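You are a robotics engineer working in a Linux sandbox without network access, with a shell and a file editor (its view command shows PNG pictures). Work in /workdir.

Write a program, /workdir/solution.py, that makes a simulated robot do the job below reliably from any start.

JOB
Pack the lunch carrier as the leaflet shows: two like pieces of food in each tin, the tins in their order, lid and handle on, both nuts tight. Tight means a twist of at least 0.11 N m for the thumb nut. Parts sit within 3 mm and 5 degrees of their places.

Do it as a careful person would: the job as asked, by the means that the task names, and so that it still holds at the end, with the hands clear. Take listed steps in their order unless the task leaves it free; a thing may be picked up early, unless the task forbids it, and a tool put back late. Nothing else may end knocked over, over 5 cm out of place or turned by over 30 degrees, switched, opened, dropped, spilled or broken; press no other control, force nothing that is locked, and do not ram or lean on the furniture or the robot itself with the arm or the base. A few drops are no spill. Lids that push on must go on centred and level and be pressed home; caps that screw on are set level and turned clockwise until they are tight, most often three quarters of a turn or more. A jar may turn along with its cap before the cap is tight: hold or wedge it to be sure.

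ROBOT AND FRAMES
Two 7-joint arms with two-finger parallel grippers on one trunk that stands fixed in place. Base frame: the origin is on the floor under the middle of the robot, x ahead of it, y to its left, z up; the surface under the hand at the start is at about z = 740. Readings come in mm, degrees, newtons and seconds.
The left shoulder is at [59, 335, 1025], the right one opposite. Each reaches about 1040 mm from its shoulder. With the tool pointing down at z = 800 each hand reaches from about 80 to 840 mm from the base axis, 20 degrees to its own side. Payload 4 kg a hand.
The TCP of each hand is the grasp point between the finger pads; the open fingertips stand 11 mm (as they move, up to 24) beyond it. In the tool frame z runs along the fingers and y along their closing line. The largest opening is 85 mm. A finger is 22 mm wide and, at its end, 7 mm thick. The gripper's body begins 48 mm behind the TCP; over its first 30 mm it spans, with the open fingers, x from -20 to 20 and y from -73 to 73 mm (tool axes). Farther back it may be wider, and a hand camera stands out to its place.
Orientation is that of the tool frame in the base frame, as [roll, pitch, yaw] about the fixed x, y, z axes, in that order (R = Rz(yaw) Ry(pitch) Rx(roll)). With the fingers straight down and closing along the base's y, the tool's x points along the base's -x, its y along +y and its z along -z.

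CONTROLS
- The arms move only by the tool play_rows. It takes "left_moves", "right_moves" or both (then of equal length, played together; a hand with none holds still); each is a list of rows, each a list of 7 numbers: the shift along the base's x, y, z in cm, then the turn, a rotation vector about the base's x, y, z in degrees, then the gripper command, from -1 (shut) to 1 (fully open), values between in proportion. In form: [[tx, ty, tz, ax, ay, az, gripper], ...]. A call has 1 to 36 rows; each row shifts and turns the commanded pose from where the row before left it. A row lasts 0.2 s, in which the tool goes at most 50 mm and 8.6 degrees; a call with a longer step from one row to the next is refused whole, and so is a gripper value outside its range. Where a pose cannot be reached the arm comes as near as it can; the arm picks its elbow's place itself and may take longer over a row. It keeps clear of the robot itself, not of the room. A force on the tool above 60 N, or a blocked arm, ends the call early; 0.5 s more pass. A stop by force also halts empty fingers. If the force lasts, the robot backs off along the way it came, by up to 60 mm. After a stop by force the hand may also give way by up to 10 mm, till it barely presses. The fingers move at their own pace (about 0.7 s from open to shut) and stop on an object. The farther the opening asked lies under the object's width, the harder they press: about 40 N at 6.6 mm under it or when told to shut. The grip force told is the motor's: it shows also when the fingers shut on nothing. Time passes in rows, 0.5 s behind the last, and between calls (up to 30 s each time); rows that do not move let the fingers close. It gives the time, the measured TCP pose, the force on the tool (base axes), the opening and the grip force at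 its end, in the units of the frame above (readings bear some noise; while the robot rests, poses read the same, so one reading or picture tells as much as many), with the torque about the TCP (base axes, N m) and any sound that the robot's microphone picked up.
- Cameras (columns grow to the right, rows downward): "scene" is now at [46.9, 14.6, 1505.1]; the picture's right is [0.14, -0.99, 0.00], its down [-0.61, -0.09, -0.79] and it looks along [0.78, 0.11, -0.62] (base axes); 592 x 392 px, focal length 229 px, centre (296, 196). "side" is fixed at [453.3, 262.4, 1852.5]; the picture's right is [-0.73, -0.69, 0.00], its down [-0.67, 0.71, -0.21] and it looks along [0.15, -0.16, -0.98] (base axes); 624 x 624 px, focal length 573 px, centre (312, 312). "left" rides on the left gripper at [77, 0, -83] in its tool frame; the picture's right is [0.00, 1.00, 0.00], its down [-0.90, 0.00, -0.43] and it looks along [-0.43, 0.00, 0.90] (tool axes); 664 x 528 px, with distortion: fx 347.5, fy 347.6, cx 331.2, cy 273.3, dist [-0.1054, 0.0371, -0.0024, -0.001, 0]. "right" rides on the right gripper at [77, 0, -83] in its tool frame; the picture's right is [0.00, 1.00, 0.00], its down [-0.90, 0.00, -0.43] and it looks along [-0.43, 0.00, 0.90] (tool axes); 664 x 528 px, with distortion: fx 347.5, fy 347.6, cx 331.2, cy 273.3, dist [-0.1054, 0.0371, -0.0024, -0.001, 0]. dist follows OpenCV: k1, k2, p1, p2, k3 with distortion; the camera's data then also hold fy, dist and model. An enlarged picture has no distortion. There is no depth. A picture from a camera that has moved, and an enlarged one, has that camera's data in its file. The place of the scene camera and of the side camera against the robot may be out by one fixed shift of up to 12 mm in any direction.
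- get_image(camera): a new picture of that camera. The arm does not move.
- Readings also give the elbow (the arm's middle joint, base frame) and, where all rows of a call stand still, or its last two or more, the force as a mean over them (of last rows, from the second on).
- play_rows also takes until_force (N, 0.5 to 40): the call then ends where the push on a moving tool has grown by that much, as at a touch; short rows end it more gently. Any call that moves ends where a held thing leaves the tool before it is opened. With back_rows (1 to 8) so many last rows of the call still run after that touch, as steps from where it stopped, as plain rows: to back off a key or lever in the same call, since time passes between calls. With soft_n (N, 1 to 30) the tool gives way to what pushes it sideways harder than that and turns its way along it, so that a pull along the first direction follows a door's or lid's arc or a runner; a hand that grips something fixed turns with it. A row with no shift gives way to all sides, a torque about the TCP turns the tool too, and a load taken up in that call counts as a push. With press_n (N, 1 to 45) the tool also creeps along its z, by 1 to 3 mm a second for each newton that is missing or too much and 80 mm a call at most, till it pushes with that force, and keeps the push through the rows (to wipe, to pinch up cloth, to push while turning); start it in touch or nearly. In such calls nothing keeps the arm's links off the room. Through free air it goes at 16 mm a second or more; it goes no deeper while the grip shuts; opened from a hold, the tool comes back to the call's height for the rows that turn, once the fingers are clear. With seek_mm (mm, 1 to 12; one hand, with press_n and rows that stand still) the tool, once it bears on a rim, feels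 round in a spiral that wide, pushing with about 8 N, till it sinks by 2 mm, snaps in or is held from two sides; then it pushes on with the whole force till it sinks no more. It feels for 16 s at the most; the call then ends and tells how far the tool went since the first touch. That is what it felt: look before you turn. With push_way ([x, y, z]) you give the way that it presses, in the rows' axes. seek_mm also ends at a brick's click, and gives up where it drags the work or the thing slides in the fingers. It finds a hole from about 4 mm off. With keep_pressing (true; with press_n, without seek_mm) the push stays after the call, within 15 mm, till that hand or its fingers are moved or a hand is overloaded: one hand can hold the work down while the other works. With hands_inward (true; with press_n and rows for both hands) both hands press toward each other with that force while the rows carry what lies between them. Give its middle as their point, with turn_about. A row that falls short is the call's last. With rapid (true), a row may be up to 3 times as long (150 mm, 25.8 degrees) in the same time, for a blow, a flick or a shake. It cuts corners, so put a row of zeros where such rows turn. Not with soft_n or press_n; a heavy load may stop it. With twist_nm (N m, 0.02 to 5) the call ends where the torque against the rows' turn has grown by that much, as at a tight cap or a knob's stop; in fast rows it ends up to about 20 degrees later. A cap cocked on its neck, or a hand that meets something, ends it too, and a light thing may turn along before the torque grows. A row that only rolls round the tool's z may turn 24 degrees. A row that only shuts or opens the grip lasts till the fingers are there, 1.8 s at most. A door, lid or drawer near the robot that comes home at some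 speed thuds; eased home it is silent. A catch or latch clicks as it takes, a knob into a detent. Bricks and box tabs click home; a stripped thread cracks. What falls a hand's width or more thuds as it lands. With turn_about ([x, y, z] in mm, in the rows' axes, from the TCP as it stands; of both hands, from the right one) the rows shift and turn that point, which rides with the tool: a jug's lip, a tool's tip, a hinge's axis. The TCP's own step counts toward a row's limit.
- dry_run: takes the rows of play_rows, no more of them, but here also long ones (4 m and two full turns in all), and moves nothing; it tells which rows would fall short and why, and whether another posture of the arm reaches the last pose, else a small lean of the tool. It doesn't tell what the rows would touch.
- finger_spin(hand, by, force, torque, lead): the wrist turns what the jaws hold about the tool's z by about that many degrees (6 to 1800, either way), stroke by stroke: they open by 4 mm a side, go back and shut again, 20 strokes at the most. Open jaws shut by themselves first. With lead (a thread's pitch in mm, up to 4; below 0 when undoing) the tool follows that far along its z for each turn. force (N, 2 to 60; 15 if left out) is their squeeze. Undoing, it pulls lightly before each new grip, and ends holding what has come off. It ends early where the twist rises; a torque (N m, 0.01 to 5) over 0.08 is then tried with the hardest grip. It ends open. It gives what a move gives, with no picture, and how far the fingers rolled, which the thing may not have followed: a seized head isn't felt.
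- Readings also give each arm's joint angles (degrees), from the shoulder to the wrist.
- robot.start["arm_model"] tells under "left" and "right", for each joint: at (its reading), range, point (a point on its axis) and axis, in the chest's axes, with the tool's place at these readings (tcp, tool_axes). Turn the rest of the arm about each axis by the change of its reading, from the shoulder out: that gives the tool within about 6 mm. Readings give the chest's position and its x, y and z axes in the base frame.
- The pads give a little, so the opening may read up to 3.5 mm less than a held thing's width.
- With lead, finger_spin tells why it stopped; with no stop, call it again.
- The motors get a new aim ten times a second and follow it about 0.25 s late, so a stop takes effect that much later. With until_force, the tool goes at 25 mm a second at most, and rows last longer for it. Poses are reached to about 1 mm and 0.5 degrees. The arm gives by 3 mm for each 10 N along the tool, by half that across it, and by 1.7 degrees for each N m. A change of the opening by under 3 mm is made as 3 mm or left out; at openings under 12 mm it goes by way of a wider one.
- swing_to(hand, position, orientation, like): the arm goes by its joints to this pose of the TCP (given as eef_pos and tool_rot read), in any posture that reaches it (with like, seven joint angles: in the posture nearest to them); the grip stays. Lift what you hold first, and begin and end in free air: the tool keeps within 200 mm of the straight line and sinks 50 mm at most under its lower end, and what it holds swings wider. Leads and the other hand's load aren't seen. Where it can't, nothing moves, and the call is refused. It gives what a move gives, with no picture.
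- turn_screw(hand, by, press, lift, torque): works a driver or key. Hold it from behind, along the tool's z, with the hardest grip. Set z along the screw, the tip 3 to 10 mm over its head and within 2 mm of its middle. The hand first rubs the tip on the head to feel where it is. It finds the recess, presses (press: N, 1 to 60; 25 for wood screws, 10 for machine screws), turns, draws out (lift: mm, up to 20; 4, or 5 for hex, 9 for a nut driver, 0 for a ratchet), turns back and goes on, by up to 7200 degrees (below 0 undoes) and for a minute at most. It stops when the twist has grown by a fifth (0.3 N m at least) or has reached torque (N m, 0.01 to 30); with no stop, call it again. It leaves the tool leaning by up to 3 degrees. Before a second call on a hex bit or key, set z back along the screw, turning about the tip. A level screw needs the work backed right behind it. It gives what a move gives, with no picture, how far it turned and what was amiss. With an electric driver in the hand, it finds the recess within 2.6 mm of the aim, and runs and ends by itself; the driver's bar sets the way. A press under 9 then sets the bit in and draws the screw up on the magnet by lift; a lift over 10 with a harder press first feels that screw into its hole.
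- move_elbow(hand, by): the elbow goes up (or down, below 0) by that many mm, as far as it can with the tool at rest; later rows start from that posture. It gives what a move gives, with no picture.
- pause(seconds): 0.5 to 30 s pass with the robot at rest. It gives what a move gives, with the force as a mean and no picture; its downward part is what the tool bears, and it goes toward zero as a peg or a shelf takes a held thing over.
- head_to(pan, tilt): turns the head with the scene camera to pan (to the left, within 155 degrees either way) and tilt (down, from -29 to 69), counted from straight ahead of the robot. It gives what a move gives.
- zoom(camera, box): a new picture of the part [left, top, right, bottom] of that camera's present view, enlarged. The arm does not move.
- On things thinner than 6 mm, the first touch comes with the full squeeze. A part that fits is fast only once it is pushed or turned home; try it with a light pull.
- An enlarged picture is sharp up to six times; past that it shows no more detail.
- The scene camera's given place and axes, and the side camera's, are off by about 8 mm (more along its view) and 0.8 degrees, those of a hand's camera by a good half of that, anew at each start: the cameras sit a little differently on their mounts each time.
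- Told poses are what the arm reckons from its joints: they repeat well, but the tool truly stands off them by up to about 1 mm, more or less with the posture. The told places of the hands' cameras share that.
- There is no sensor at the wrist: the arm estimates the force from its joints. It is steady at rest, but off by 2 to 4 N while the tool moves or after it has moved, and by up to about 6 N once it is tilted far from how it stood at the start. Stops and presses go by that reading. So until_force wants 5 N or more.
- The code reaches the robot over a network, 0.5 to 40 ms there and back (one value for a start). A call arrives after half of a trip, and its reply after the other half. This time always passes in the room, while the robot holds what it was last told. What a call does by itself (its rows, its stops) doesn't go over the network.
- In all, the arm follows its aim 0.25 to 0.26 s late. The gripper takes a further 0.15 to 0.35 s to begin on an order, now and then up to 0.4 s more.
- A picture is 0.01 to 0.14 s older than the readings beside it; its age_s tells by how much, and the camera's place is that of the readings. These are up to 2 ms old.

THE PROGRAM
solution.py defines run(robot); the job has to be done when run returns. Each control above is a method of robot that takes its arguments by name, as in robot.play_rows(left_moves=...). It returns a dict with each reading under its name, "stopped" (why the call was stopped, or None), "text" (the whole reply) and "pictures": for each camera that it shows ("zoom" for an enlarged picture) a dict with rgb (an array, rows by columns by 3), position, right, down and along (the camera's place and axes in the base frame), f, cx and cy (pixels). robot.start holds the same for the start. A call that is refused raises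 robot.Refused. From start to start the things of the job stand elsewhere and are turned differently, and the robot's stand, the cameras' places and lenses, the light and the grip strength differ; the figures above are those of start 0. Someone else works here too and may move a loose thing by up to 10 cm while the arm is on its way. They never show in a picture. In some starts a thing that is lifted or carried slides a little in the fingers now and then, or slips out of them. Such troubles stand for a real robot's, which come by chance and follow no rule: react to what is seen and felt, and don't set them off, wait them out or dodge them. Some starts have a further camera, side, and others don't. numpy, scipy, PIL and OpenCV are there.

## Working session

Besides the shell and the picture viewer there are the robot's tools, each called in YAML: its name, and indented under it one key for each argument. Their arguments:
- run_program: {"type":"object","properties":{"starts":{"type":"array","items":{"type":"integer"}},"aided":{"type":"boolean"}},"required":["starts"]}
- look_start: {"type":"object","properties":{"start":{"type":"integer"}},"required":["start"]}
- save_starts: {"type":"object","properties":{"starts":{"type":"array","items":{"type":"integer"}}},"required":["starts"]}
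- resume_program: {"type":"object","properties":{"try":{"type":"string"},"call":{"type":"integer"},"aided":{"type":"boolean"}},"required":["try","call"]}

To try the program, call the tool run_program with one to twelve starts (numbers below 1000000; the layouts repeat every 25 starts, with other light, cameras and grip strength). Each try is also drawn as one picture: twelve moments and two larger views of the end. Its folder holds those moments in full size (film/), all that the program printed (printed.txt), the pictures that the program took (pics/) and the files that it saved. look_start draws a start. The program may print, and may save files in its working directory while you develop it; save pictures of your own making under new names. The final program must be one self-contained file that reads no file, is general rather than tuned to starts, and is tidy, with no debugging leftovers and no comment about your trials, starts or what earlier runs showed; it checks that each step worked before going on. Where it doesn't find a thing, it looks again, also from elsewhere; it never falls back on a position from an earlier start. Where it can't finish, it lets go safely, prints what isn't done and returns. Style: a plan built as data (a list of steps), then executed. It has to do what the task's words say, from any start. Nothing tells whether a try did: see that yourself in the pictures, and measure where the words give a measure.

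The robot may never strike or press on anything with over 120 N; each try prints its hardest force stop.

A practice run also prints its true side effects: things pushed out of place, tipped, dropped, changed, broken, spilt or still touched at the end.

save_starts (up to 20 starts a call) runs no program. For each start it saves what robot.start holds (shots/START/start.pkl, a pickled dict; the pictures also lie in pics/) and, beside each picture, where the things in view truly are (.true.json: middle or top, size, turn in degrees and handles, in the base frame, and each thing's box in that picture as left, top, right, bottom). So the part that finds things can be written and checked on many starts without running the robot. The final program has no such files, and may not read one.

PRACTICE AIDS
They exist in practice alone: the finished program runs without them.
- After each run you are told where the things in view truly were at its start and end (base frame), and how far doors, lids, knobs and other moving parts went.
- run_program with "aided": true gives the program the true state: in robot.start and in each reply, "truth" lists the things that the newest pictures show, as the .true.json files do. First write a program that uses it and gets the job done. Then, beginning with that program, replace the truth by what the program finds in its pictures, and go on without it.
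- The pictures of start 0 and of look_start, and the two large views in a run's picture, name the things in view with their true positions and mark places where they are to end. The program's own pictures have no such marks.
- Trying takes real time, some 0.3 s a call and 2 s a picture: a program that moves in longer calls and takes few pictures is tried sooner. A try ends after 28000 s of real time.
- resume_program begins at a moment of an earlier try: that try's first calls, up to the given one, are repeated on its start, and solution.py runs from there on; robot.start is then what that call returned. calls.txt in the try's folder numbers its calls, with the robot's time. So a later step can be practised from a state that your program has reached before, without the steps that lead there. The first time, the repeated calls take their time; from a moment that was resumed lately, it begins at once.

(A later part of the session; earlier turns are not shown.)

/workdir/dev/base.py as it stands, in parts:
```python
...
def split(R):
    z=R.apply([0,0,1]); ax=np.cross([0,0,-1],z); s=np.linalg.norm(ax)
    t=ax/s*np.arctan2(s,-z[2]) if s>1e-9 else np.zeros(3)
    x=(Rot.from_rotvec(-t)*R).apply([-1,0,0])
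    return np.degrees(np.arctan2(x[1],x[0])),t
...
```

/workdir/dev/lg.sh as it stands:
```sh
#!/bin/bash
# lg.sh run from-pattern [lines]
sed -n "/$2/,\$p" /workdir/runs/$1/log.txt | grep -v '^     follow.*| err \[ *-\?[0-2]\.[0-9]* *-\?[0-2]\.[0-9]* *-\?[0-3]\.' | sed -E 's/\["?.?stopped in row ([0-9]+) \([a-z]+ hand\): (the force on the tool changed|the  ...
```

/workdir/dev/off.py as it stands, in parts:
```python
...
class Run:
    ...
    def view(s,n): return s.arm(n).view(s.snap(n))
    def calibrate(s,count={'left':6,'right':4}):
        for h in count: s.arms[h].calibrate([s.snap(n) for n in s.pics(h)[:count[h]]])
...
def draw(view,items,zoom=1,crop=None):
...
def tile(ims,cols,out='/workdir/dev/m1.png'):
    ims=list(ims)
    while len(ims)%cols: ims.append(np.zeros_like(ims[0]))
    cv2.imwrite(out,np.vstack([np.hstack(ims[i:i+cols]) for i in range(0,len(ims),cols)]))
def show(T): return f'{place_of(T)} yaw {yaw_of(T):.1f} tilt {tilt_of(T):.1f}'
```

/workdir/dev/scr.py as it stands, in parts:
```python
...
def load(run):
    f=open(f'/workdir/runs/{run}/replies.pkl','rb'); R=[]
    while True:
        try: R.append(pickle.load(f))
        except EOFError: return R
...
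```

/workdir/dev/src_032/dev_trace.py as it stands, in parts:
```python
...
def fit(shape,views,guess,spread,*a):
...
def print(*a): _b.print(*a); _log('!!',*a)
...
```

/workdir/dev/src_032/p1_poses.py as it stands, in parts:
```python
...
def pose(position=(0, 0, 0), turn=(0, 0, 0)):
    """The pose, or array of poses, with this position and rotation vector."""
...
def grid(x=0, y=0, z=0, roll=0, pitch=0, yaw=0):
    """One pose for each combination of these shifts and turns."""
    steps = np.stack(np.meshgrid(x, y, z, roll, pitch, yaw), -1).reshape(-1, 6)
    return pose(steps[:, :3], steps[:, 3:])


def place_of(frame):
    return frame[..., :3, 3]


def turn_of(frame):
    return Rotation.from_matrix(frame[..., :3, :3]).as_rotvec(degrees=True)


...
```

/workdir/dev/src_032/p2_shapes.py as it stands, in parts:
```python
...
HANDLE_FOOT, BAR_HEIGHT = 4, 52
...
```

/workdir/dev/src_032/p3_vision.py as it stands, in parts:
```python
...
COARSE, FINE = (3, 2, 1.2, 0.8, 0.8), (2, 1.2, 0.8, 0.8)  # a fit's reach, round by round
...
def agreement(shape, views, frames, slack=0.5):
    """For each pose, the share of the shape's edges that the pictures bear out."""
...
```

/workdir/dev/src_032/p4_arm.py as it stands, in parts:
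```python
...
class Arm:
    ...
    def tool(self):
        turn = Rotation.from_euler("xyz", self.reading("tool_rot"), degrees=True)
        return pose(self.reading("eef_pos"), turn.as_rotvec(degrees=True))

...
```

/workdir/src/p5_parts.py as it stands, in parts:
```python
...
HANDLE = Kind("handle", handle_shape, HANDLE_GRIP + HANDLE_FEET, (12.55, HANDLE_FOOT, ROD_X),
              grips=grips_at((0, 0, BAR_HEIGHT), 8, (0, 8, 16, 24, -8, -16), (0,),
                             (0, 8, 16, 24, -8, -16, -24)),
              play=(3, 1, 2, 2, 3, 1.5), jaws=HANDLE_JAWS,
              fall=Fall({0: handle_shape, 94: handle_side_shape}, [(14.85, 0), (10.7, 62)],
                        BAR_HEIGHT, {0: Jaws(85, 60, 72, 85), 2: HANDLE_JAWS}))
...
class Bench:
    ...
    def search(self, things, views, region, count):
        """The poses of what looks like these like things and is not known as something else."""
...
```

```bash
cd /workdir; sed -n '/#56[0-9] /,$p' runs/029_start13/log.txt | head -22 | sed -E 's/ +/ /g' | cut -c1-190; echo; sed -n '/#74[0-9] /,$p' runs/029_start16/log.txt | grep -v "gauge shape" | head -36 | sed -E 's/ +/ /g' | cut -c1-150
```

```text
 #561 l 734.5 n20 [533.1 56.6 978.6] [179.9 -22.1 38.8] [-0.8 1.9 -0.8] Tz -0.02 g 23.2 16.7 j7 -26.3 
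 look nut_sh v1 q0.70 [538.6 61. 950.4] y-141.4 t0.0 d[-1.1 -0. 0.1][ 0. -0.2 -0. ] | err [-0.4 0. 0.9] yaw -66.4 ttilt 1
 look nut_sh v1 q0.73 [539.7 61.9 953.3] y-141.4 t2.3 d[ 0.1 -0. -0.1][0. 0.1 0. ] | err [0.4 0.7 3.8] yaw -66.4 ttilt 1
 follow shape v1 q0.75 [596.2 130.6 740. ] y69.1 t0.0 d[0.2 0. 0.3][0. 0. 0.3] | err [ 0.2 0.6 -0. ] yaw 0.1 ttilt 0
 #563 l 736.5 n7 [563.9 56. 923.7] [179.9 -19.9 39.2] [-1.6 1.4 1.1] Tz -0.11 g 23.2 16.9 j7 -27.3 
 look nut_sh v1 q0.74 [569.7 60.7 898. ] y-141.0 t0.1 d[ 0. -0. -0.1][0. 0. 0.] | err [0.7 0.7 3. ] yaw -67.0 ttilt 3
 look nut_sh v1 q0.74 [569.5 60.6 897.9] y-141.0 t0.8 d[ 0.1 0. -0.1][-0. 0.1 0. ] | err [0.6 0.6 2.9] yaw -67.0 ttilt 3
 aim shape v2 q0.77 [596.2 130.6 740. ] y69.1 t0.0 d[ 0.1 -0. 0. ][0. 0. 0.] | err [ 0.2 0.6 -0. ] yaw 0.1 ttilt 0
 aim near_r v2 q0.56 [596.2 130.8 740. ] y69.1 t0.0 d[-1.3 0.1 0. ][-0. -0. -0.] | err [ 0.2 0.8 -0. ] yaw 0.1 ttilt 0
 #565 l 737.6 n2 [567.7 51.5 924.3] [179.9 -19.9 39.2] [-1.7 2.4 0. ] Tz -0.32 g 23.2 16.2 j7 -28.4 
 #566 l 740.0 n9 [565.8 51. 915.1] [179.9 -20.1 39.2] [0.3 2.1 1.8] Tz 0.0 g 23.2 16.6 j7 -28.3 {'until_force': 7} ["stopped in row 9 (left hand): the force on the tool changed by as much as
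 #567 l 740.9 n2 [566.3 51. 918.9] [-179.8 -19.7 39.7] [-1. 2.3 -0.9] Tz -0.17 g 23.2 16.5 j7 -29.1 
 look nut_sh v1 q0.59 [570.9 55.1 889.7] y-140.4 t0.4 d[ 0.1 -0. 0.4][ 0. -0.2 -0. ] | err [-0. 0.1 -1.3] yaw -66.4 ttilt 4
 look nut_sh v1 q0.65 [571.8 55.6 893.8] y-140.4 t2.1 d[-0. 0.1 -0.2][-0. 0.1 0. ] | err [1. 0.8 2.8] yaw -66.4 ttilt 4
 #569 l 741.9 n2 [563.7 55.9 915.6] [179.7 -21.7 39.3] [-0.4 1.1 0. ] Tz -0.17 g 23.2 16.1 j7 -27.6 
 #570 l 744.0 n7 [563.4 55.2 909. ] [179.9 -22. 39.2] [0.1 2. 1.7] Tz 0.0 g 23.2 16.1 j7 -27.9 {'until_force': 9} ["stopped in row 7 (left hand): the force on the tool changed by as much as 
 look nut_sh v1 q0.77 [569.5 60.2 883.8] y-141.0 t0.6 d[ 0.3 -0. -0.4][0. 0.3 0. ] | err [0.4 0.1 2.8] yaw -67.0 ttilt 0
 look nut_sh v1 q0.78 [567.9 58.8 880. ] y-141.0 t3.7 d[-0.2 -0. -0. ][0. 0. 0.] | err [-0.7 -0.8 -1. ] yaw -67.0 ttilt 0
 look nut_sh v1 q0.77 [569.5 60.2 883.8] y-141.0 t0.6 d[ 0.3 -0. -0.4][0. 0.3 0. ] | err [0.4 0.1 2.8] yaw -67.0 ttilt 0
 look nut_sh v1 q0.78 [568.1 59. 880.2] y-141.0 t2.7 d[-0.2 -0. 0. ][ 0. -0. -0.] | err [-0.6 -0.7 -0.8] yaw -67.0 ttilt 0
 #573 l 746.2 n8 [533.6 56.4 976. ] [-179.6 -21.1 38.9] [-0.7 3. -1.3] Tz -0.24 g 23.2 16.8 j7 -27.3 
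 look nut_sh v1 q0.77 [540.1 61.9 950.8] y-141.1 t0.7 d[-0.7 -0. -0.3][0. 0. 0.] | err [1.2 0.9 3.8] yaw -68.1 ttilt 8

 #740 l 943.2 n2 [537.8 92.7 905.2] [-180. 0. 30.4] [ 0.1 -0.6 -0.2] Tz 0.09 g 32.7 0.0 j7 -42.8 
 gauge nut_sh v1 q0.83 [537.9 92.8 877.5] y71.7 t0.0 d[ 0.2 -0.4 0.1][-0. 0. -0.] | err [ 0.9 -0.2 1.5] yaw -43.3 ttilt 0
 #742 l 945.1 n6 [538. 92.6 904.3] [179.7 0.2 111.1] [-0.3 -0.8 0.9] Tz -0.02 g 32.7 0.1 j7 -100.1 
 gauge nut_sh v2 q0.84 [537.8 92.8 877.4] y71.7 t0.0 d[-0. 0.1 -0.1][-0. 0. -0.] | err [ 0.8 -0.2 1.4] yaw -43.3 ttilt 0
 #744 l 946.5 n2 [537.7 92.8 905.3] [179.8 0.2 111.1] [-2.9 -1.1 2.7] Tz -0.04 g 24.7 20.3 j7 -100.2 
 #745 l 948.4 n6 [537.9 92.7 904.9] [-179.8 -0.1 30.4] [-0.4 -0.7 2.6] Tz -0.04 g 24.7 20.4 j7 -42.1 {'twist_nm': 0.4} 
 #746 l 949.7 n2 [537.9 92.7 904.5] [-179.8 -0.1 30.4] [-0.2 -0.5 -0.8] Tz 0.09 g 32.7 0.1 j7 -42.0 
 gauge nut_sh v1 q0.79 [538.1 92.8 877.5] y71.7 t0.0 d[ 0.1 -0.3 0.1][ 0. 0. -0.] | err [ 1.1 -0.2 1.5] yaw 35.7 ttilt 0
 #748 l 951.7 n6 [538.2 92.7 904.7] [179.8 0. 111.1] [-0.7 0.6 1.3] Tz -0.1 g 32.7 0.1 j7 -106.5 
 gauge nut_sh v2 q0.81 [537.7 92.6 877. ] y71.7 t0.0 d[-0.3 0.3 -0.5][-0. 0. -0.] | err [ 0.7 -0.4 1. ] yaw 35.7 ttilt 0
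 #750 l 953.1 n2 [537.7 92.5 904.7] [179.9 0. 111.1] [-1.1 -0.1 1.3] Tz -0.07 g 23.9 20.0 j7 -106.6 
 #751 l 955.3 n6 [537.6 92.5 904.4] [-179.9 -0.2 31. ] [-0.3 -0.7 1.1] Tz -0.07 g 23.2 17.3 j7 -47.6 {'twist_nm': 0.4} 
 #752 l 956.6 n2 [537.6 92.4 904.4] [-179.9 -0.2 31. ] [-0.2 -0.7 1.1] Tz -0.1 g 33.4 0.0 j7 -47.6 
 gauge nut_sh v1 q0.79 [537.9 92.7 877.2] y71.7 t0.0 d[ 0.1 -0.2 0.2][ 0. 0. -0.] | err [ 0.9 -0.3 1.2] yaw -71.3 ttilt 0
 #754 l 958.3 n5 [538. 92.8 904.3] [179.7 0.4 110.7] [ 1.2 -0.5 -0.1] Tz -0.04 g 33.4 0.1 j7 -97.2 
 gauge nut_sh v2 q0.81 [537.6 92.6 876.7] y71.7 t0.0 d[-0.2 0.3 -0.5][ 0. 0. -0.] | err [ 0.6 -0.4 0.7] yaw -71.3 ttilt 0
 #756 l 959.7 n2 [537.6 92.6 904.3] [179.8 0.4 110.7] [-2.2 -0.7 0.4] Tz -0.08 g 24.3 20.5 j7 -97.3 
 #757 l 961.7 n16 [538. 93.2 904.2] [179.8 0. 89.9] [-0.6 0.1 -0.2] Tz -0.07 g 23.9 18.6 j7 -78.9 {'twist_nm': 0.2} ['stopped in row 6 (left hand): th
 #758 l 963.3 n12 [538.1 92.8 904.2] [179.8 -0.3 71.9] [-0.5 0. 0.9] Tz 0.09 g 23.6 17.7 j7 -63.3 {'twist_nm': 0.2} ['stopped in row 5 (left hand): th
 #759 l 966.2 n8 [537.8 92.8 904.1] [179.8 -0.2 33.5] [ 2.8 -1.6 -0.3] Tz 0.0 g 23.6 17.4 j7 -29.1 {'twist_nm': 0.2} 
 #760 l 967.7 n2 [537.6 92.7 904.1] [-180. 0.1 33.1] [ 0.1 -1.1 0.2] Tz -0.08 g 32.7 0.1 j7 -28.8 
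 gauge nut_sh v1 q0.79 [537.7 92.8 877. ] y71.7 t0.0 d[ 0.2 -0. 0.2][ 0. 0. -0.] | err [0.7 0.8 1. ] yaw 13.7 ttilt 0
 #762 l 969.8 n5 [537.1 93. 903.7] [179.9 -0.1 112.9] [-0.1 -0.9 1. ] Tz -0.05 g 32.7 0.0 j7 -96.5 
 gauge nut_sh v2 q0.82 [537.2 92.5 876.4] y71.7 t0.0 d[-0.4 0.3 -0.6][-0. 0. -0.] | err [0.2 0.5 0.4] yaw 14.7 ttilt 0
 #764 l 971.2 n2 [537.1 92.8 904.1] [179.9 -0.1 112.8] [ 0.2 -0.7 0.8] Tz -0.06 g 24.3 20.0 j7 -96.5 
 #765 l 973.3 n17 [537.1 92.9 904.1] [179.9 -0.1 96.6] [ 0.3 -0.4 -0.8] Tz 0.06 g 24.3 20.4 j7 -81.6 {'twist_nm': 0.2} ['stopped in row 4 (left hand):
 #766 l 976.4 n13 [537.4 92.8 903.9] [180. 0.1 32.4] [-1.3 0.9 -0.1] Tz -0.08 g 24.3 20.3 j7 -23.0 {'twist_nm': 0.2} 
 #767 l 977.7 n2 [537.4 92.8 904. ] [180. 0.1 32.4] [-1.6 0.6 -0.2] Tz -0.09 g 33.4 0.1 j7 -23.0 
 gauge nut_sh v1 q0.82 [537.4 92.8 876.6] y71.7 t0.0 d[ 0.3 -0.1 0.2][ 0. 0. -0.] | err [0.4 0.8 1.6] yaw -85.3 ttilt 0
 #769 l 979.8 n6 [537.4 93.1 903.8] [-180. -0.1 112.8] [ 0.3 -0.8 2.2] Tz -0.13 g 33.4 0.0 j7 -96.1 
 gauge nut_sh v2 q0.84 [537.2 92.7 876.3] y71.7 t0.0 d[-0.2 0.2 -0.3][-0. 0. -0.] | err [0.2 0.7 1.3] yaw -85.3 ttilt 0
 #771 l 981.2 n2 [537.1 92.9 903.9] [-180. -0.1 112.7] [ 0.6 -0.8 1.3] Tz -0.12 g 24.7 20.5 j7 -96.1 
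 #772 l 982.4 n17 [537.1 92.9 903.9] [180. -0.1 102.6] [ 0.1 -0.4 0.2] Tz -0.08 g 24.7 20.9 j7 -87.0 {'twist_nm': 0.2} ['stopped in row 4 (left hand):
 #773 l 984.2 n15 [537.2 93. 903.8] [-180. -0.1 88. ] [ 0.6 -1.8 1.4] Tz -0.09 g 24.7 20.1 j7 -73.4 {'twist_nm': 0.2} ['stopped in row 5 (left hand): 
 #774 l 986.9 n12 [537.2 92.9 903.8] [179.9 -0.3 55.9] [-0.3 -0.6 0.3] Tz -0.06 g 24.7 20.1 j7 -44.1 {'twist_nm': 0.2} ['stopped in row 8 (left hand):
 #775 l 987.8 n5 [537.3 92.9 903.8] [179.9 -0.3 51.6] [-0.1 0.7 -1. ] Tz -0.07 g 24.7 20.3 j7 -40.5 {'twist_nm': 0.2} ['stopped in row 3 (left hand): 
```

```bash
cd /workdir; cat > dev/t40.py <<'EOF'
"""food error right after packing, against its tin, in the tool's axes; and later drift"""
import sys,re,glob,numpy as np
sys.path.insert(0,'/workdir/dev')
from scr import load,wrap
out={}
for d in sorted(glob.glob('/workdir/runs/029*')+glob.glob('/workdir/runs/03[2-9]*')):
    R=load(d.split('/')[-1]); log=open(d+'/log.txt').read(); steps=[(int(m[2]),m[1]) for m in re.finditer(r'== (.*) #(\d+) t',log)]
    for (a,t),(b,t2) in zip(steps,steps[1:]):
        key={'leaf':('vine','green'),'kibbeh':('kibbeh','red'),'biscuit':('biscuit','yellow')}.get(t.split()[-1])
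        if not key: continue
        rel=None
        for n,name,k,o in R:
            if not a<n<=b: continue
            if name=='play_rows':
                h='left' if 'left_moves' in k else 'right'
                if 48<o[h+'_finger_gap']<52 and rel is None and o[h+'_eef_pos'][2]<880: rel=(np.array(o[h+'_eef_pos']),o[h+'_tool_rot'],h)
            if name=='get_image': T=o.get('truth')
        if rel is None or not T: continue
        F=[x for x in T if key[0] in x['name']]; c=[x for x in T if 'frame' in x['name']]; tin=[x for x in T if key[1] in x['name']]
        if not(F and c and tin): continue
        f=min(F,key=lambda x:np.linalg.norm(x['centre']-rel[0])); ay=np.radians(c[0]['yaw']); v=np.array([-np.sin(ay),np.cos(ay)])
        res=[]
        for ref in (c[0],tin[0]):
            p=np.subtract(f['centre'][:2],ref['centre'][:2]); sg=np.sign(p@v); e=p-29*sg*v
            y=np.radians(rel[1][2]); tx=np.array([np.cos(y),np.sin(y)]); res+=[e@tx,e@np.array([-tx[1],tx[0]]),e@v*sg]
        if np.hypot(*res[:2])<6: out.setdefault(key[0],[]).append(res+[np.sign(tx@v*sg)])
np.set_printoptions(precision=2,suppress=True,linewidth=200)
for k,v in out.items():
    v=np.array(v); print(k,len(v),'frame: toolx tooly outward | tin: same')
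    for s in (1,-1):
        w=v[v[:,6]==s]; print('  cam out' if s>0 else '  cam in ',len(w),'mean',w[:,:6].mean(0),'sd',w[:,:6].std(0))
    print('  |e| frame',np.percentile(np.hypot(v[:,0],v[:,1]),[50,90,100]),'tin',np.percentile(np.hypot(v[:,3],v[:,4]),[50,90,100]))
EOF
python3 dev/t40.py
```

```text
vine 46 frame: toolx tooly outward | tin: same
  cam out 25 mean [-0.75 -0.34 -0.72  0.02  0.18  0.05] sd [1.3  0.74 1.33 1.17 0.66 1.17]
  cam in  21 mean [-0.16 -0.35  0.16  0.51  0.18 -0.51] sd [1.05 0.67 1.05 0.77 0.69 0.77]
  |e| frame [1.11 2.27 4.37] tin [1.02 1.77 3.56]
kibbeh 48 frame: toolx tooly outward | tin: same
  cam out 25 mean [-0.53 -0.16 -0.53 -0.51  0.02 -0.51] sd [1.51 0.74 1.51 1.05 0.54 1.05]
  cam in  23 mean [-0.27  0.06  0.27 -0.33  0.21  0.33] sd [1.13 0.67 1.14 0.99 0.73 0.99]
  |e| frame [0.98 2.57 4.35] tin [0.88 1.83 3.38]
biscuit 44 frame: toolx tooly outward | tin: same
  cam out 22 mean [ 0.08 -0.06  0.07 -0.09 -0.01 -0.09] sd [0.87 0.77 0.87 0.69 0.51 0.7 ]
  cam in  22 mean [ 0.23  0.08 -0.23  0.09  0.18 -0.09] sd [0.89 0.88 0.89 0.93 0.56 0.93]
  |e| frame [0.9  1.93 2.7 ] tin [0.76 1.57 2.73]
```

```bash
cd /workdir; dev/lg.sh 032_start61 "== pack the handle #310" 62 | cut -c1-160 | tail -50
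```

```text
 look handle v1 q0.94 [ 745.1 -285.8 765.7] y151.7 t0.5 d[ 0.2 -0.2 0.6][-0.1 -0.6 -0.2] | err [0.4 0.1 0.7] yaw -0.3 ttilt 0
 look handle v1 q0.94 [ 745.1 -285.8 765.7] y151.7 t0.5 d[ 0.2 -0.2 0.6][-0.1 -0.6 -0.2] | err [0.4 0.1 0.7] yaw -0.3 ttilt 0
 #323 r 448.7 n22 [532.4 69.8 967.3] [-179.8 -8.5 65.7] [ 0.5 -0.2 -0.8] g 18.5 27.5 
 look handle v1 q0.40 [532.9 70.9 906.7] y-114.4 t0.2 d[ 0.3 -0.1 -0.3][-0.1 -0.5 -0.2] | err [-1.1 0.9 -0.3] yaw -0.4 ttilt 4
 look handle v1 q0.47 [525.1 53. 896.6] y-114.3 t13.9 d[-0.4 0.1 -0.8][ 0.8 0.9 -0.2] | err [ -6.4 -10.1 -11.3] yaw -0.3 ttilt 4
 #325 r 450.9 n8 [624.1 70.7 965.9] [-179. -22.1 65.5] [ 0.1 -1.7 -1.5] g 18.5 27.6 
 look handle v1 q0.43 [623.1 69.7 892.6] y-114.6 t0.3 d[ 0.2 0.2 -0.2][ 0.1 0 -0.4] | err [ -6. -7.2 -13.4] yaw -0.6 ttilt 15
 look handle v1 q0.42 [621.3 65.1 889. ] y-114.9 t4.0 d[0.6 0.5 0.6][-0.8 -0.9 -0.7] | err [ -6.5 -10. -17.1] yaw -0.9 ttilt 15
 aim shape v2 q0.82 [622.5 70.5 739.9] y65.7 t0.0 d[0 0 -0.1][0 0 0.] | err [-0.5 0.5 -0.1] yaw 0.7 ttilt 0
 aim rods_s v2 q0.68 [622.5 70.6 739.9] y65.8 t0.0 d[ 0.1 0 0 ][0 0 0.1] | err [-0.5 0.6 -0.1] yaw 0.8 ttilt 0
 #327 r 452.1 n2 [623.9 71.5 963.8] [-178.7 -22.5 65.9] [ 0.6 -0.8 -0.6] g 18.5 27.8 
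 #328 r 454.2 n8 [624.3 71.9 949.9] [-178.6 -22. 65.5] [-0.1 -0.5 -1.1] g 18.5 28.1 uf9 
 look handle v1 q0.37 [622.7 70.7 876.2] y-114.7 t0.1 d[ 0.4 0.2 -0.7][ 0.1 0.3 -0.6] | err [ -6.3 -8.3 -13.8] yaw -0.7 ttilt 14
 look handle v1 q0.39 [627.4 81.2 884.2] y-114.7 t9.6 d[-0.8 0.1 0.7][-0.4 0.9 -0.3] | err [-3.4 -2.7 -6.2] yaw -0.7 ttilt 14
 #330 r 455.1 n2 [624.1 72. 943.4] [-178.6 -22.1 65.5] [1.2 0.2 0.9] g 18.5 27.9 uf11 
 look handle v1 q0.26 [623.5 72.5 870.4] y-114.1 t2.1 d[-1.5 0.4 0.1][-0.8 2.1 0 ] | err [ -4.5 -5.6 -12.6] yaw -0.1 ttilt 10
 look handle v1 q0.40 [623.2 72.1 875.3] y-114.1 t1.1 d[-2.1 0.2 1.7][-0.2 2.2 0 ] | err [-4.4 -4.5 -7.7] yaw -0.1 ttilt 10
 look handle v1 q0.41 [623.2 72.2 875.1] y-114.1 t0.4 d[-0.1 0 -0.2][0 0.7 -0.1] | err [-4.5 -4.7 -7.9] yaw -0.1 ttilt 10
 look handle v1 q0.40 [618.3 60.1 873.6] y-114.5 t13.0 d[0.2 0.3 0.9][ 0.2 0 -0.7] | err [ -6.9 -10.5 -10.2] yaw -0.5 ttilt 10
 #333 r 457.4 n8 [682.9 -20.2 975. ] [-179.2 -22.2 65.6] [-0.9 -0.4 -0.7] g 18.5 27.5 
 look handle v1 q0.46 [683.3 -18.9 906.5] y-113.8 t1.1 d[-1.4 0 -0.4][0.2 1.8 0.4] | err [-4.1 -5.3 -8.5] yaw 0.2 ttilt 12
 look handle v1 q0.51 [681. -24. 902.9] y-114.1 t3.7 d[-0.1 0.1 0.5][0.2 0.2 0.1] | err [ -5.3 -8.1 -12.2] yaw -0.1 ttilt 12
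 #335 r 459.7 n8 [622.3 69.6 965.8] [-178.9 -25.8 64.9] [ 0.8 -0.8 -1. ] g 18.5 28.0 
 look handle v1 q0.42 [622.1 70.4 894. ] y-114.4 t0.4 d[-0.2 0 0.5][0.1 0.4 0.2] | err [ -6.1 -6.7 -12. ] yaw 0.6 ttilt 15
 look handle v1 q0.40 [621.9 70. 893.4] y-115.1 t0.3 d[ 0.3 0.1 -0.2][ 0.2 0 -0.4] | err [ -6.2 -7. -12.6] yaw -0.1 ttilt 15
 aim shape v2 q0.80 [622.4 70. 739.7] y65.4 t0.0 d[ 0.1 0.1 -0.1][0. 0 0.] | err [-0.6 0 -0.3] yaw 0.4 ttilt 0
 aim rods_s v2 q0.65 [622.4 70.1 739.7] y65.3 t0.0 d[ 0.1 0.1 0 ][0 0 -0.1] | err [-0.6 0.1 -0.3] yaw 0.3 ttilt 0
 #337 r 460.8 n2 [622.9 69. 961.9] [-178.9 -25.8 64.8] [ 1.1 -1. -0.5] g 18.5 27.7 
 #338 r 462.7 n7 [623.2 69.7 948.3] [-178.7 -25. 64.8] [ 0 -1.7 0 ] g 18.5 27.8 uf9 
 look handle v1 q0.42 [622.3 68.9 875.9] y-115.1 t1.4 d[ 0.4 0.2 -0.2][-0.4 -0.4 -0.5] | err [ -5.1 -7.5 -13.2] yaw -0.1 ttilt 14
 look handle v1 q0.42 [622.2 68.8 876. ] y-115.2 t1.6 d[ 0.5 0.2 -0.1][-0.4 -0.6 -0.5] | err [ -5.2 -7.6 -13. ] yaw -0.2 ttilt 14
 #340 r 463.7 n2 [623.6 71.2 943.6] [-178.7 -25.3 64.8] [1.7 0.9 2.2] g 18.5 27.8 uf11 
 look handle v1 q0.28 [623.9 73.1 872. ] y-114.5 t2.2 d[-2.2 0.2 0.7][-0.8 2.7 0.1] | err [ -4.2 -5.1 -12. ] yaw 0.5 ttilt 11
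 look handle v1 q0.40 [619. 62. 875.4] y-114.9 t12.3 d[0.1 0.3 0.3][-0.1 0.3 -0.5] | err [-6.2 -9. -9.3] yaw 0.1 ttilt 11
 look handle v1 q0.41 [619. 62. 875.2] y-115.0 t12.2 d[0 0 -0.2][ 0 0.1 -0.1] | err [-6.2 -9.1 -9.5] yaw 0.0 ttilt 11
 look handle v1 q0.33 [624.1 73.5 873.7] y-114.6 t0.5 d[-0.4 -0.1 0.3][-0.3 0.4 0.6] | err [ -3.7 -3.6 -10.3] yaw 0.4 ttilt 11
 #343 r 466.1 n8 [515.5 19.6 973.5] [-178.3 -37.4 64.6] [ 1.4 -1. -1.4] g 18.5 27.8 
 look handle v1 q0.43 [517. 23.6 904.4] y-115.5 t0.3 d[0 0.3 -0.2][ 0.1 0.4 -0.6] | err [ -5.9 -8.5 -11.6] yaw -0.5 ttilt 25
 look handle v1 q0.43 [522.4 36.8 907.5] y-114.6 t14.8 d[ 0 -0.3 0.1][0 0 0.6] | err [-3.7 -2.5 -9.5] yaw 0.4 ttilt 25
 #345 r 468.5 n8 [620.4 66.3 962.3] [-179.1 -37.1 66.6] [ 0.6 -1.3 -2. ] g 18.5 27.9 
 look handle v1 q0.42 [622.1 69.6 893.2] y-114.0 t0.4 d[ 0.2 0.1 -0.2][-0.1 0.2 -0.6] | err [ -4.9 -8.2 -11.8] yaw -1.0 ttilt 25
 look handle v1 q0.43 [627.3 82.8 896.4] y-113.0 t14.3 d[ 0.1 -0.2 0.3][-0.1 -0.1 0.6] | err [-2.7 -2.2 -9.5] yaw 0.0 ttilt 25
 aim shape v2 q0.73 [622.3 70.2 739.7] y65.7 t0.0 d[ 0.1 -0.2 -0.2][0 0 0] | err [-0.7 0.2 -0.3] yaw 0.7 ttilt 0
 aim rods_s v2 q0.46 [622. 70.4 739.7] y65.8 t0.0 d[ 0.1 0.4 0 ][0 0 0.1] | err [-1. 0.4 -0.3] yaw 0.8 ttilt 0
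 #347 r 469.6 n2 [620.8 67.7 960.1] [-178.8 -37.5 65.8] [ 0.9 -1.7 0.2] g 18.5 28.1 
 #348 r 471.7 n8 [620.7 67.8 944.2] [-178.7 -37.3 66.3] [-0.3 -0.9 0.1] g 18.5 27.8 uf9 
 look handle v1 q0.23 [622.2 72. 875.4] y-113.1 t0.4 d[-0.3 -0.1 0 ][-0.2 0 0.3] | err [ -3.6 -3.9 -10.7] yaw -0.1 ttilt 13
 look handle v1 q0.55 [631. 91.4 865.2] y-115.2 t15.3 d[-0.5 0.6 1.5][ 0.5 0.6 -1.5] | err [ 1.5 8. -21.9] yaw -2.2 ttilt 13
 #350 r 473.9 n8 [621.2 66.5 976.5] [-178.5 -21.9 67.5] [ 0.7 -1.3 0.4] g 18.5 28.0 
 look handle v1 q0.54 [622.5 70.3 894.9] y-113.8 t2.3 d[-0.2 0.1 1.4][2. 0.8 0.1] | err [ -2.7 2.5 -21.1] yaw -1.8 ttilt 5
```

```bash
cd /workdir; cat > dev/t41.py <<'EOF'
exec(open('/workdir/dev/off.py').read())
r=Run('032_start61'); r.calibrate()
v0=r.view(322); v=r.view(324)
T0=pose((745.1,-285.8,765.7),(0,0,151.7)); T0,q=fit(handle_shape,[v0],T0,HANDLE.play); print(show(T0),q)
g=inv(T0)@v0.tool; T=v.tool@inv(g)
print([ (t['centre'],t['yaw'],t['tilt'],t['foot_top_z']) for t in r.rep[324][2]['truth'] if 'handle' in t['name']])
piv=pose((0,0,BAR_HEIGHT))
C=T@piv@grid(x=np.arange(-9,10,1.5),z=np.arange(-6,3,2),roll=np.arange(-12,13,1.5),pitch=np.arange(-9,10,1.5))@inv(piv)
t0=time.time(); A=np.concatenate([agreement(handle_shape,[v],c,0.7) for c in np.array_split(C,10)]); print(len(C),time.time()-t0)
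for i in np.argsort(-A)[:4]:
    f,q=fit(handle_shape,[v],C[i],HANDLE.play,FINE); d=inv(T@piv)@f@piv; print(round(A[i],2),round(q,2),place_of(d),turn_of(d),show(f))
f,q=fit(handle_shape,[v],C[np.argmax(A)],HANDLE.play,FINE)
tile([draw(v,[(handle_shape,T,(0,0,255)),(handle_shape,f)],1.5)],1)
EOF
export OMP_NUM_THREADS=1; python3 dev/t41.py
```

```text
[ 745.17 -285.68  765.73] yaw 151.6 tilt 0.5 0.941628344460631
[([534.0, 70.0, 938.0], 66.0, 4, [905.0, 970.0])]
14365 0.29109692573547363
0.85 0.87 [ 0.07 -0.09 -0.74] [4.68 0.12 0.36] [536.57  69.3  907.06] yaw -114.1 tilt 4.7
0.85 0.87 [ 0.18 -0.05 -1.27] [4.65 0.3  0.35] [536.59  69.34 906.53] yaw -114.1 tilt 4.6
0.82 0.8 [-0.27  0.31  1.03] [ 4.06 -0.44  0.27] [536.36  69.21 908.79] yaw -114.2 tilt 4.1
0.8 0.84 [ 0.53 -0.07 -3.22] [4.74 0.92 0.32] [536.73  69.51 904.59] yaw -114.1 tilt 4.7
```

View /workdir/dev/m1.png

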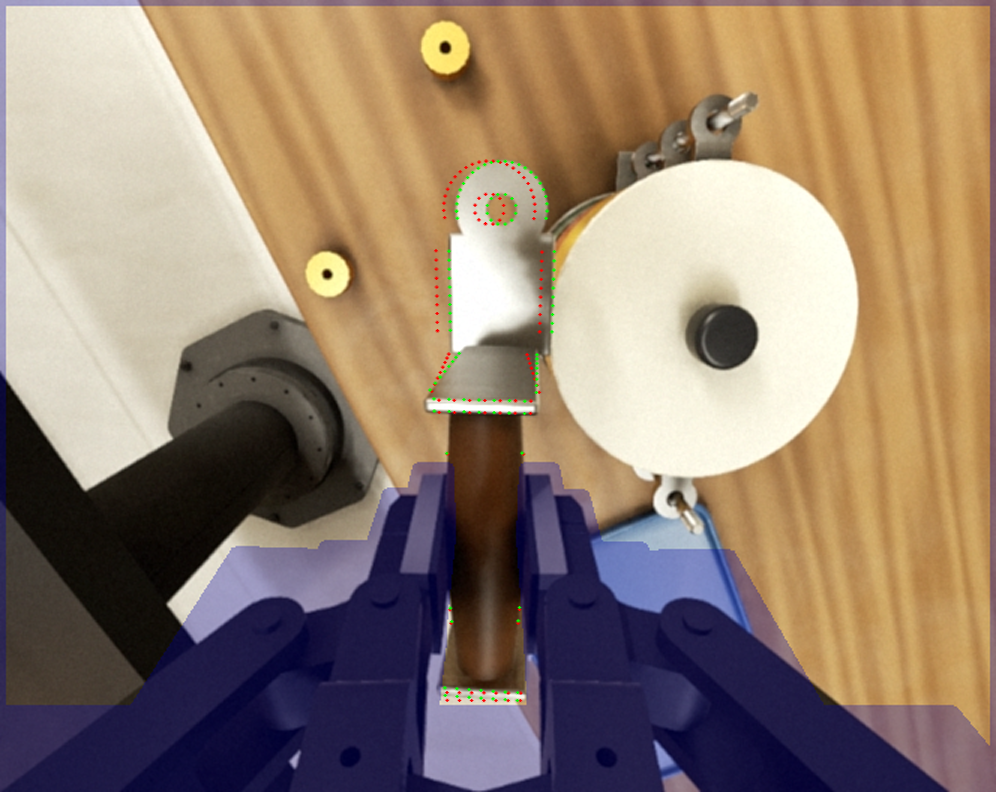

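```bash
cd /workdir; cat > dev/t42.py <<'EOF'
import re,glob,numpy as np,sys
pat=re.compile(r'look (\S+) v1 q([-0-9.]+) \[(.*?)\] y(\S+) t(\S+) d.*\| err \[(.*?)\] yaw (\S+) ttilt (\S+)')
rows={}
for f in sorted(glob.glob('runs/02[7-9]*/log.txt')+glob.glob('runs/03[2-9]*/log.txt')):
    L=open(f).read().split('\n'); i=0
    while i<len(L)-1:
        a,b=pat.search(L[i]),pat.search(L[i+1])
        if a and b and a[1]==b[1]:
            m=b if float(b[2])>float(a[2])+.03 else a
            e=np.linalg.norm(np.array(m[6].split(),float)); rows.setdefault(a[1],[]).append((float(m[2]),e,abs(float(m[5])-float(m[8])),f[5:16])); i+=2
        else: i+=1
for k,r in rows.items():
    good=np.array([x[0] for x in r if x[1]<2.5 and x[2]<2.5]); bad=[x for x in r if 3.5<x[1]<30 or x[1]<30 and x[2]>3.5]
    print(k,len(good),'good q',np.percentile(good,[0,1,5,50]).round(2),'bad',len(bad),{r:sorted(round(x[0],2) for x in bad if x[3]==r)[::3] for r in sorted({x[3] for x in bad})} if k!='nut_sh' else '')
EOF
python3 dev/t42.py | cut -c1-600
```

```text
tin_sh 345 good q [0.56 0.68 0.73 0.84] bad 15 {'029_start14': [0.37], '029_start18': [0.54, 0.56, 0.58, 0.62], '029_start21': [0.91], '032_start57': [0.81]}
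<lambd 385 good q [0.42 0.49 0.57 0.79] bad 15 {'029_start15': [0.21], '029_start18': [0.49], '029_start20': [0.46, 0.66], '029_start21': [0.42], '032_start50': [0.83], '032_start53': [0.49]}
lid_sh 88 good q [0.83 0.85 0.87 0.95] bad 0 {}
handle 106 good q [0.69 0.69 0.72 0.85] bad 23 {'032_start55': [0.74], '032_start61': [0.37, 0.41, 0.42, 0.43, 0.51, 0.55, 0.7, 0.88]}
nut_sh 257 good q [0.56 0.61 0.66 0.78] bad 88 
```

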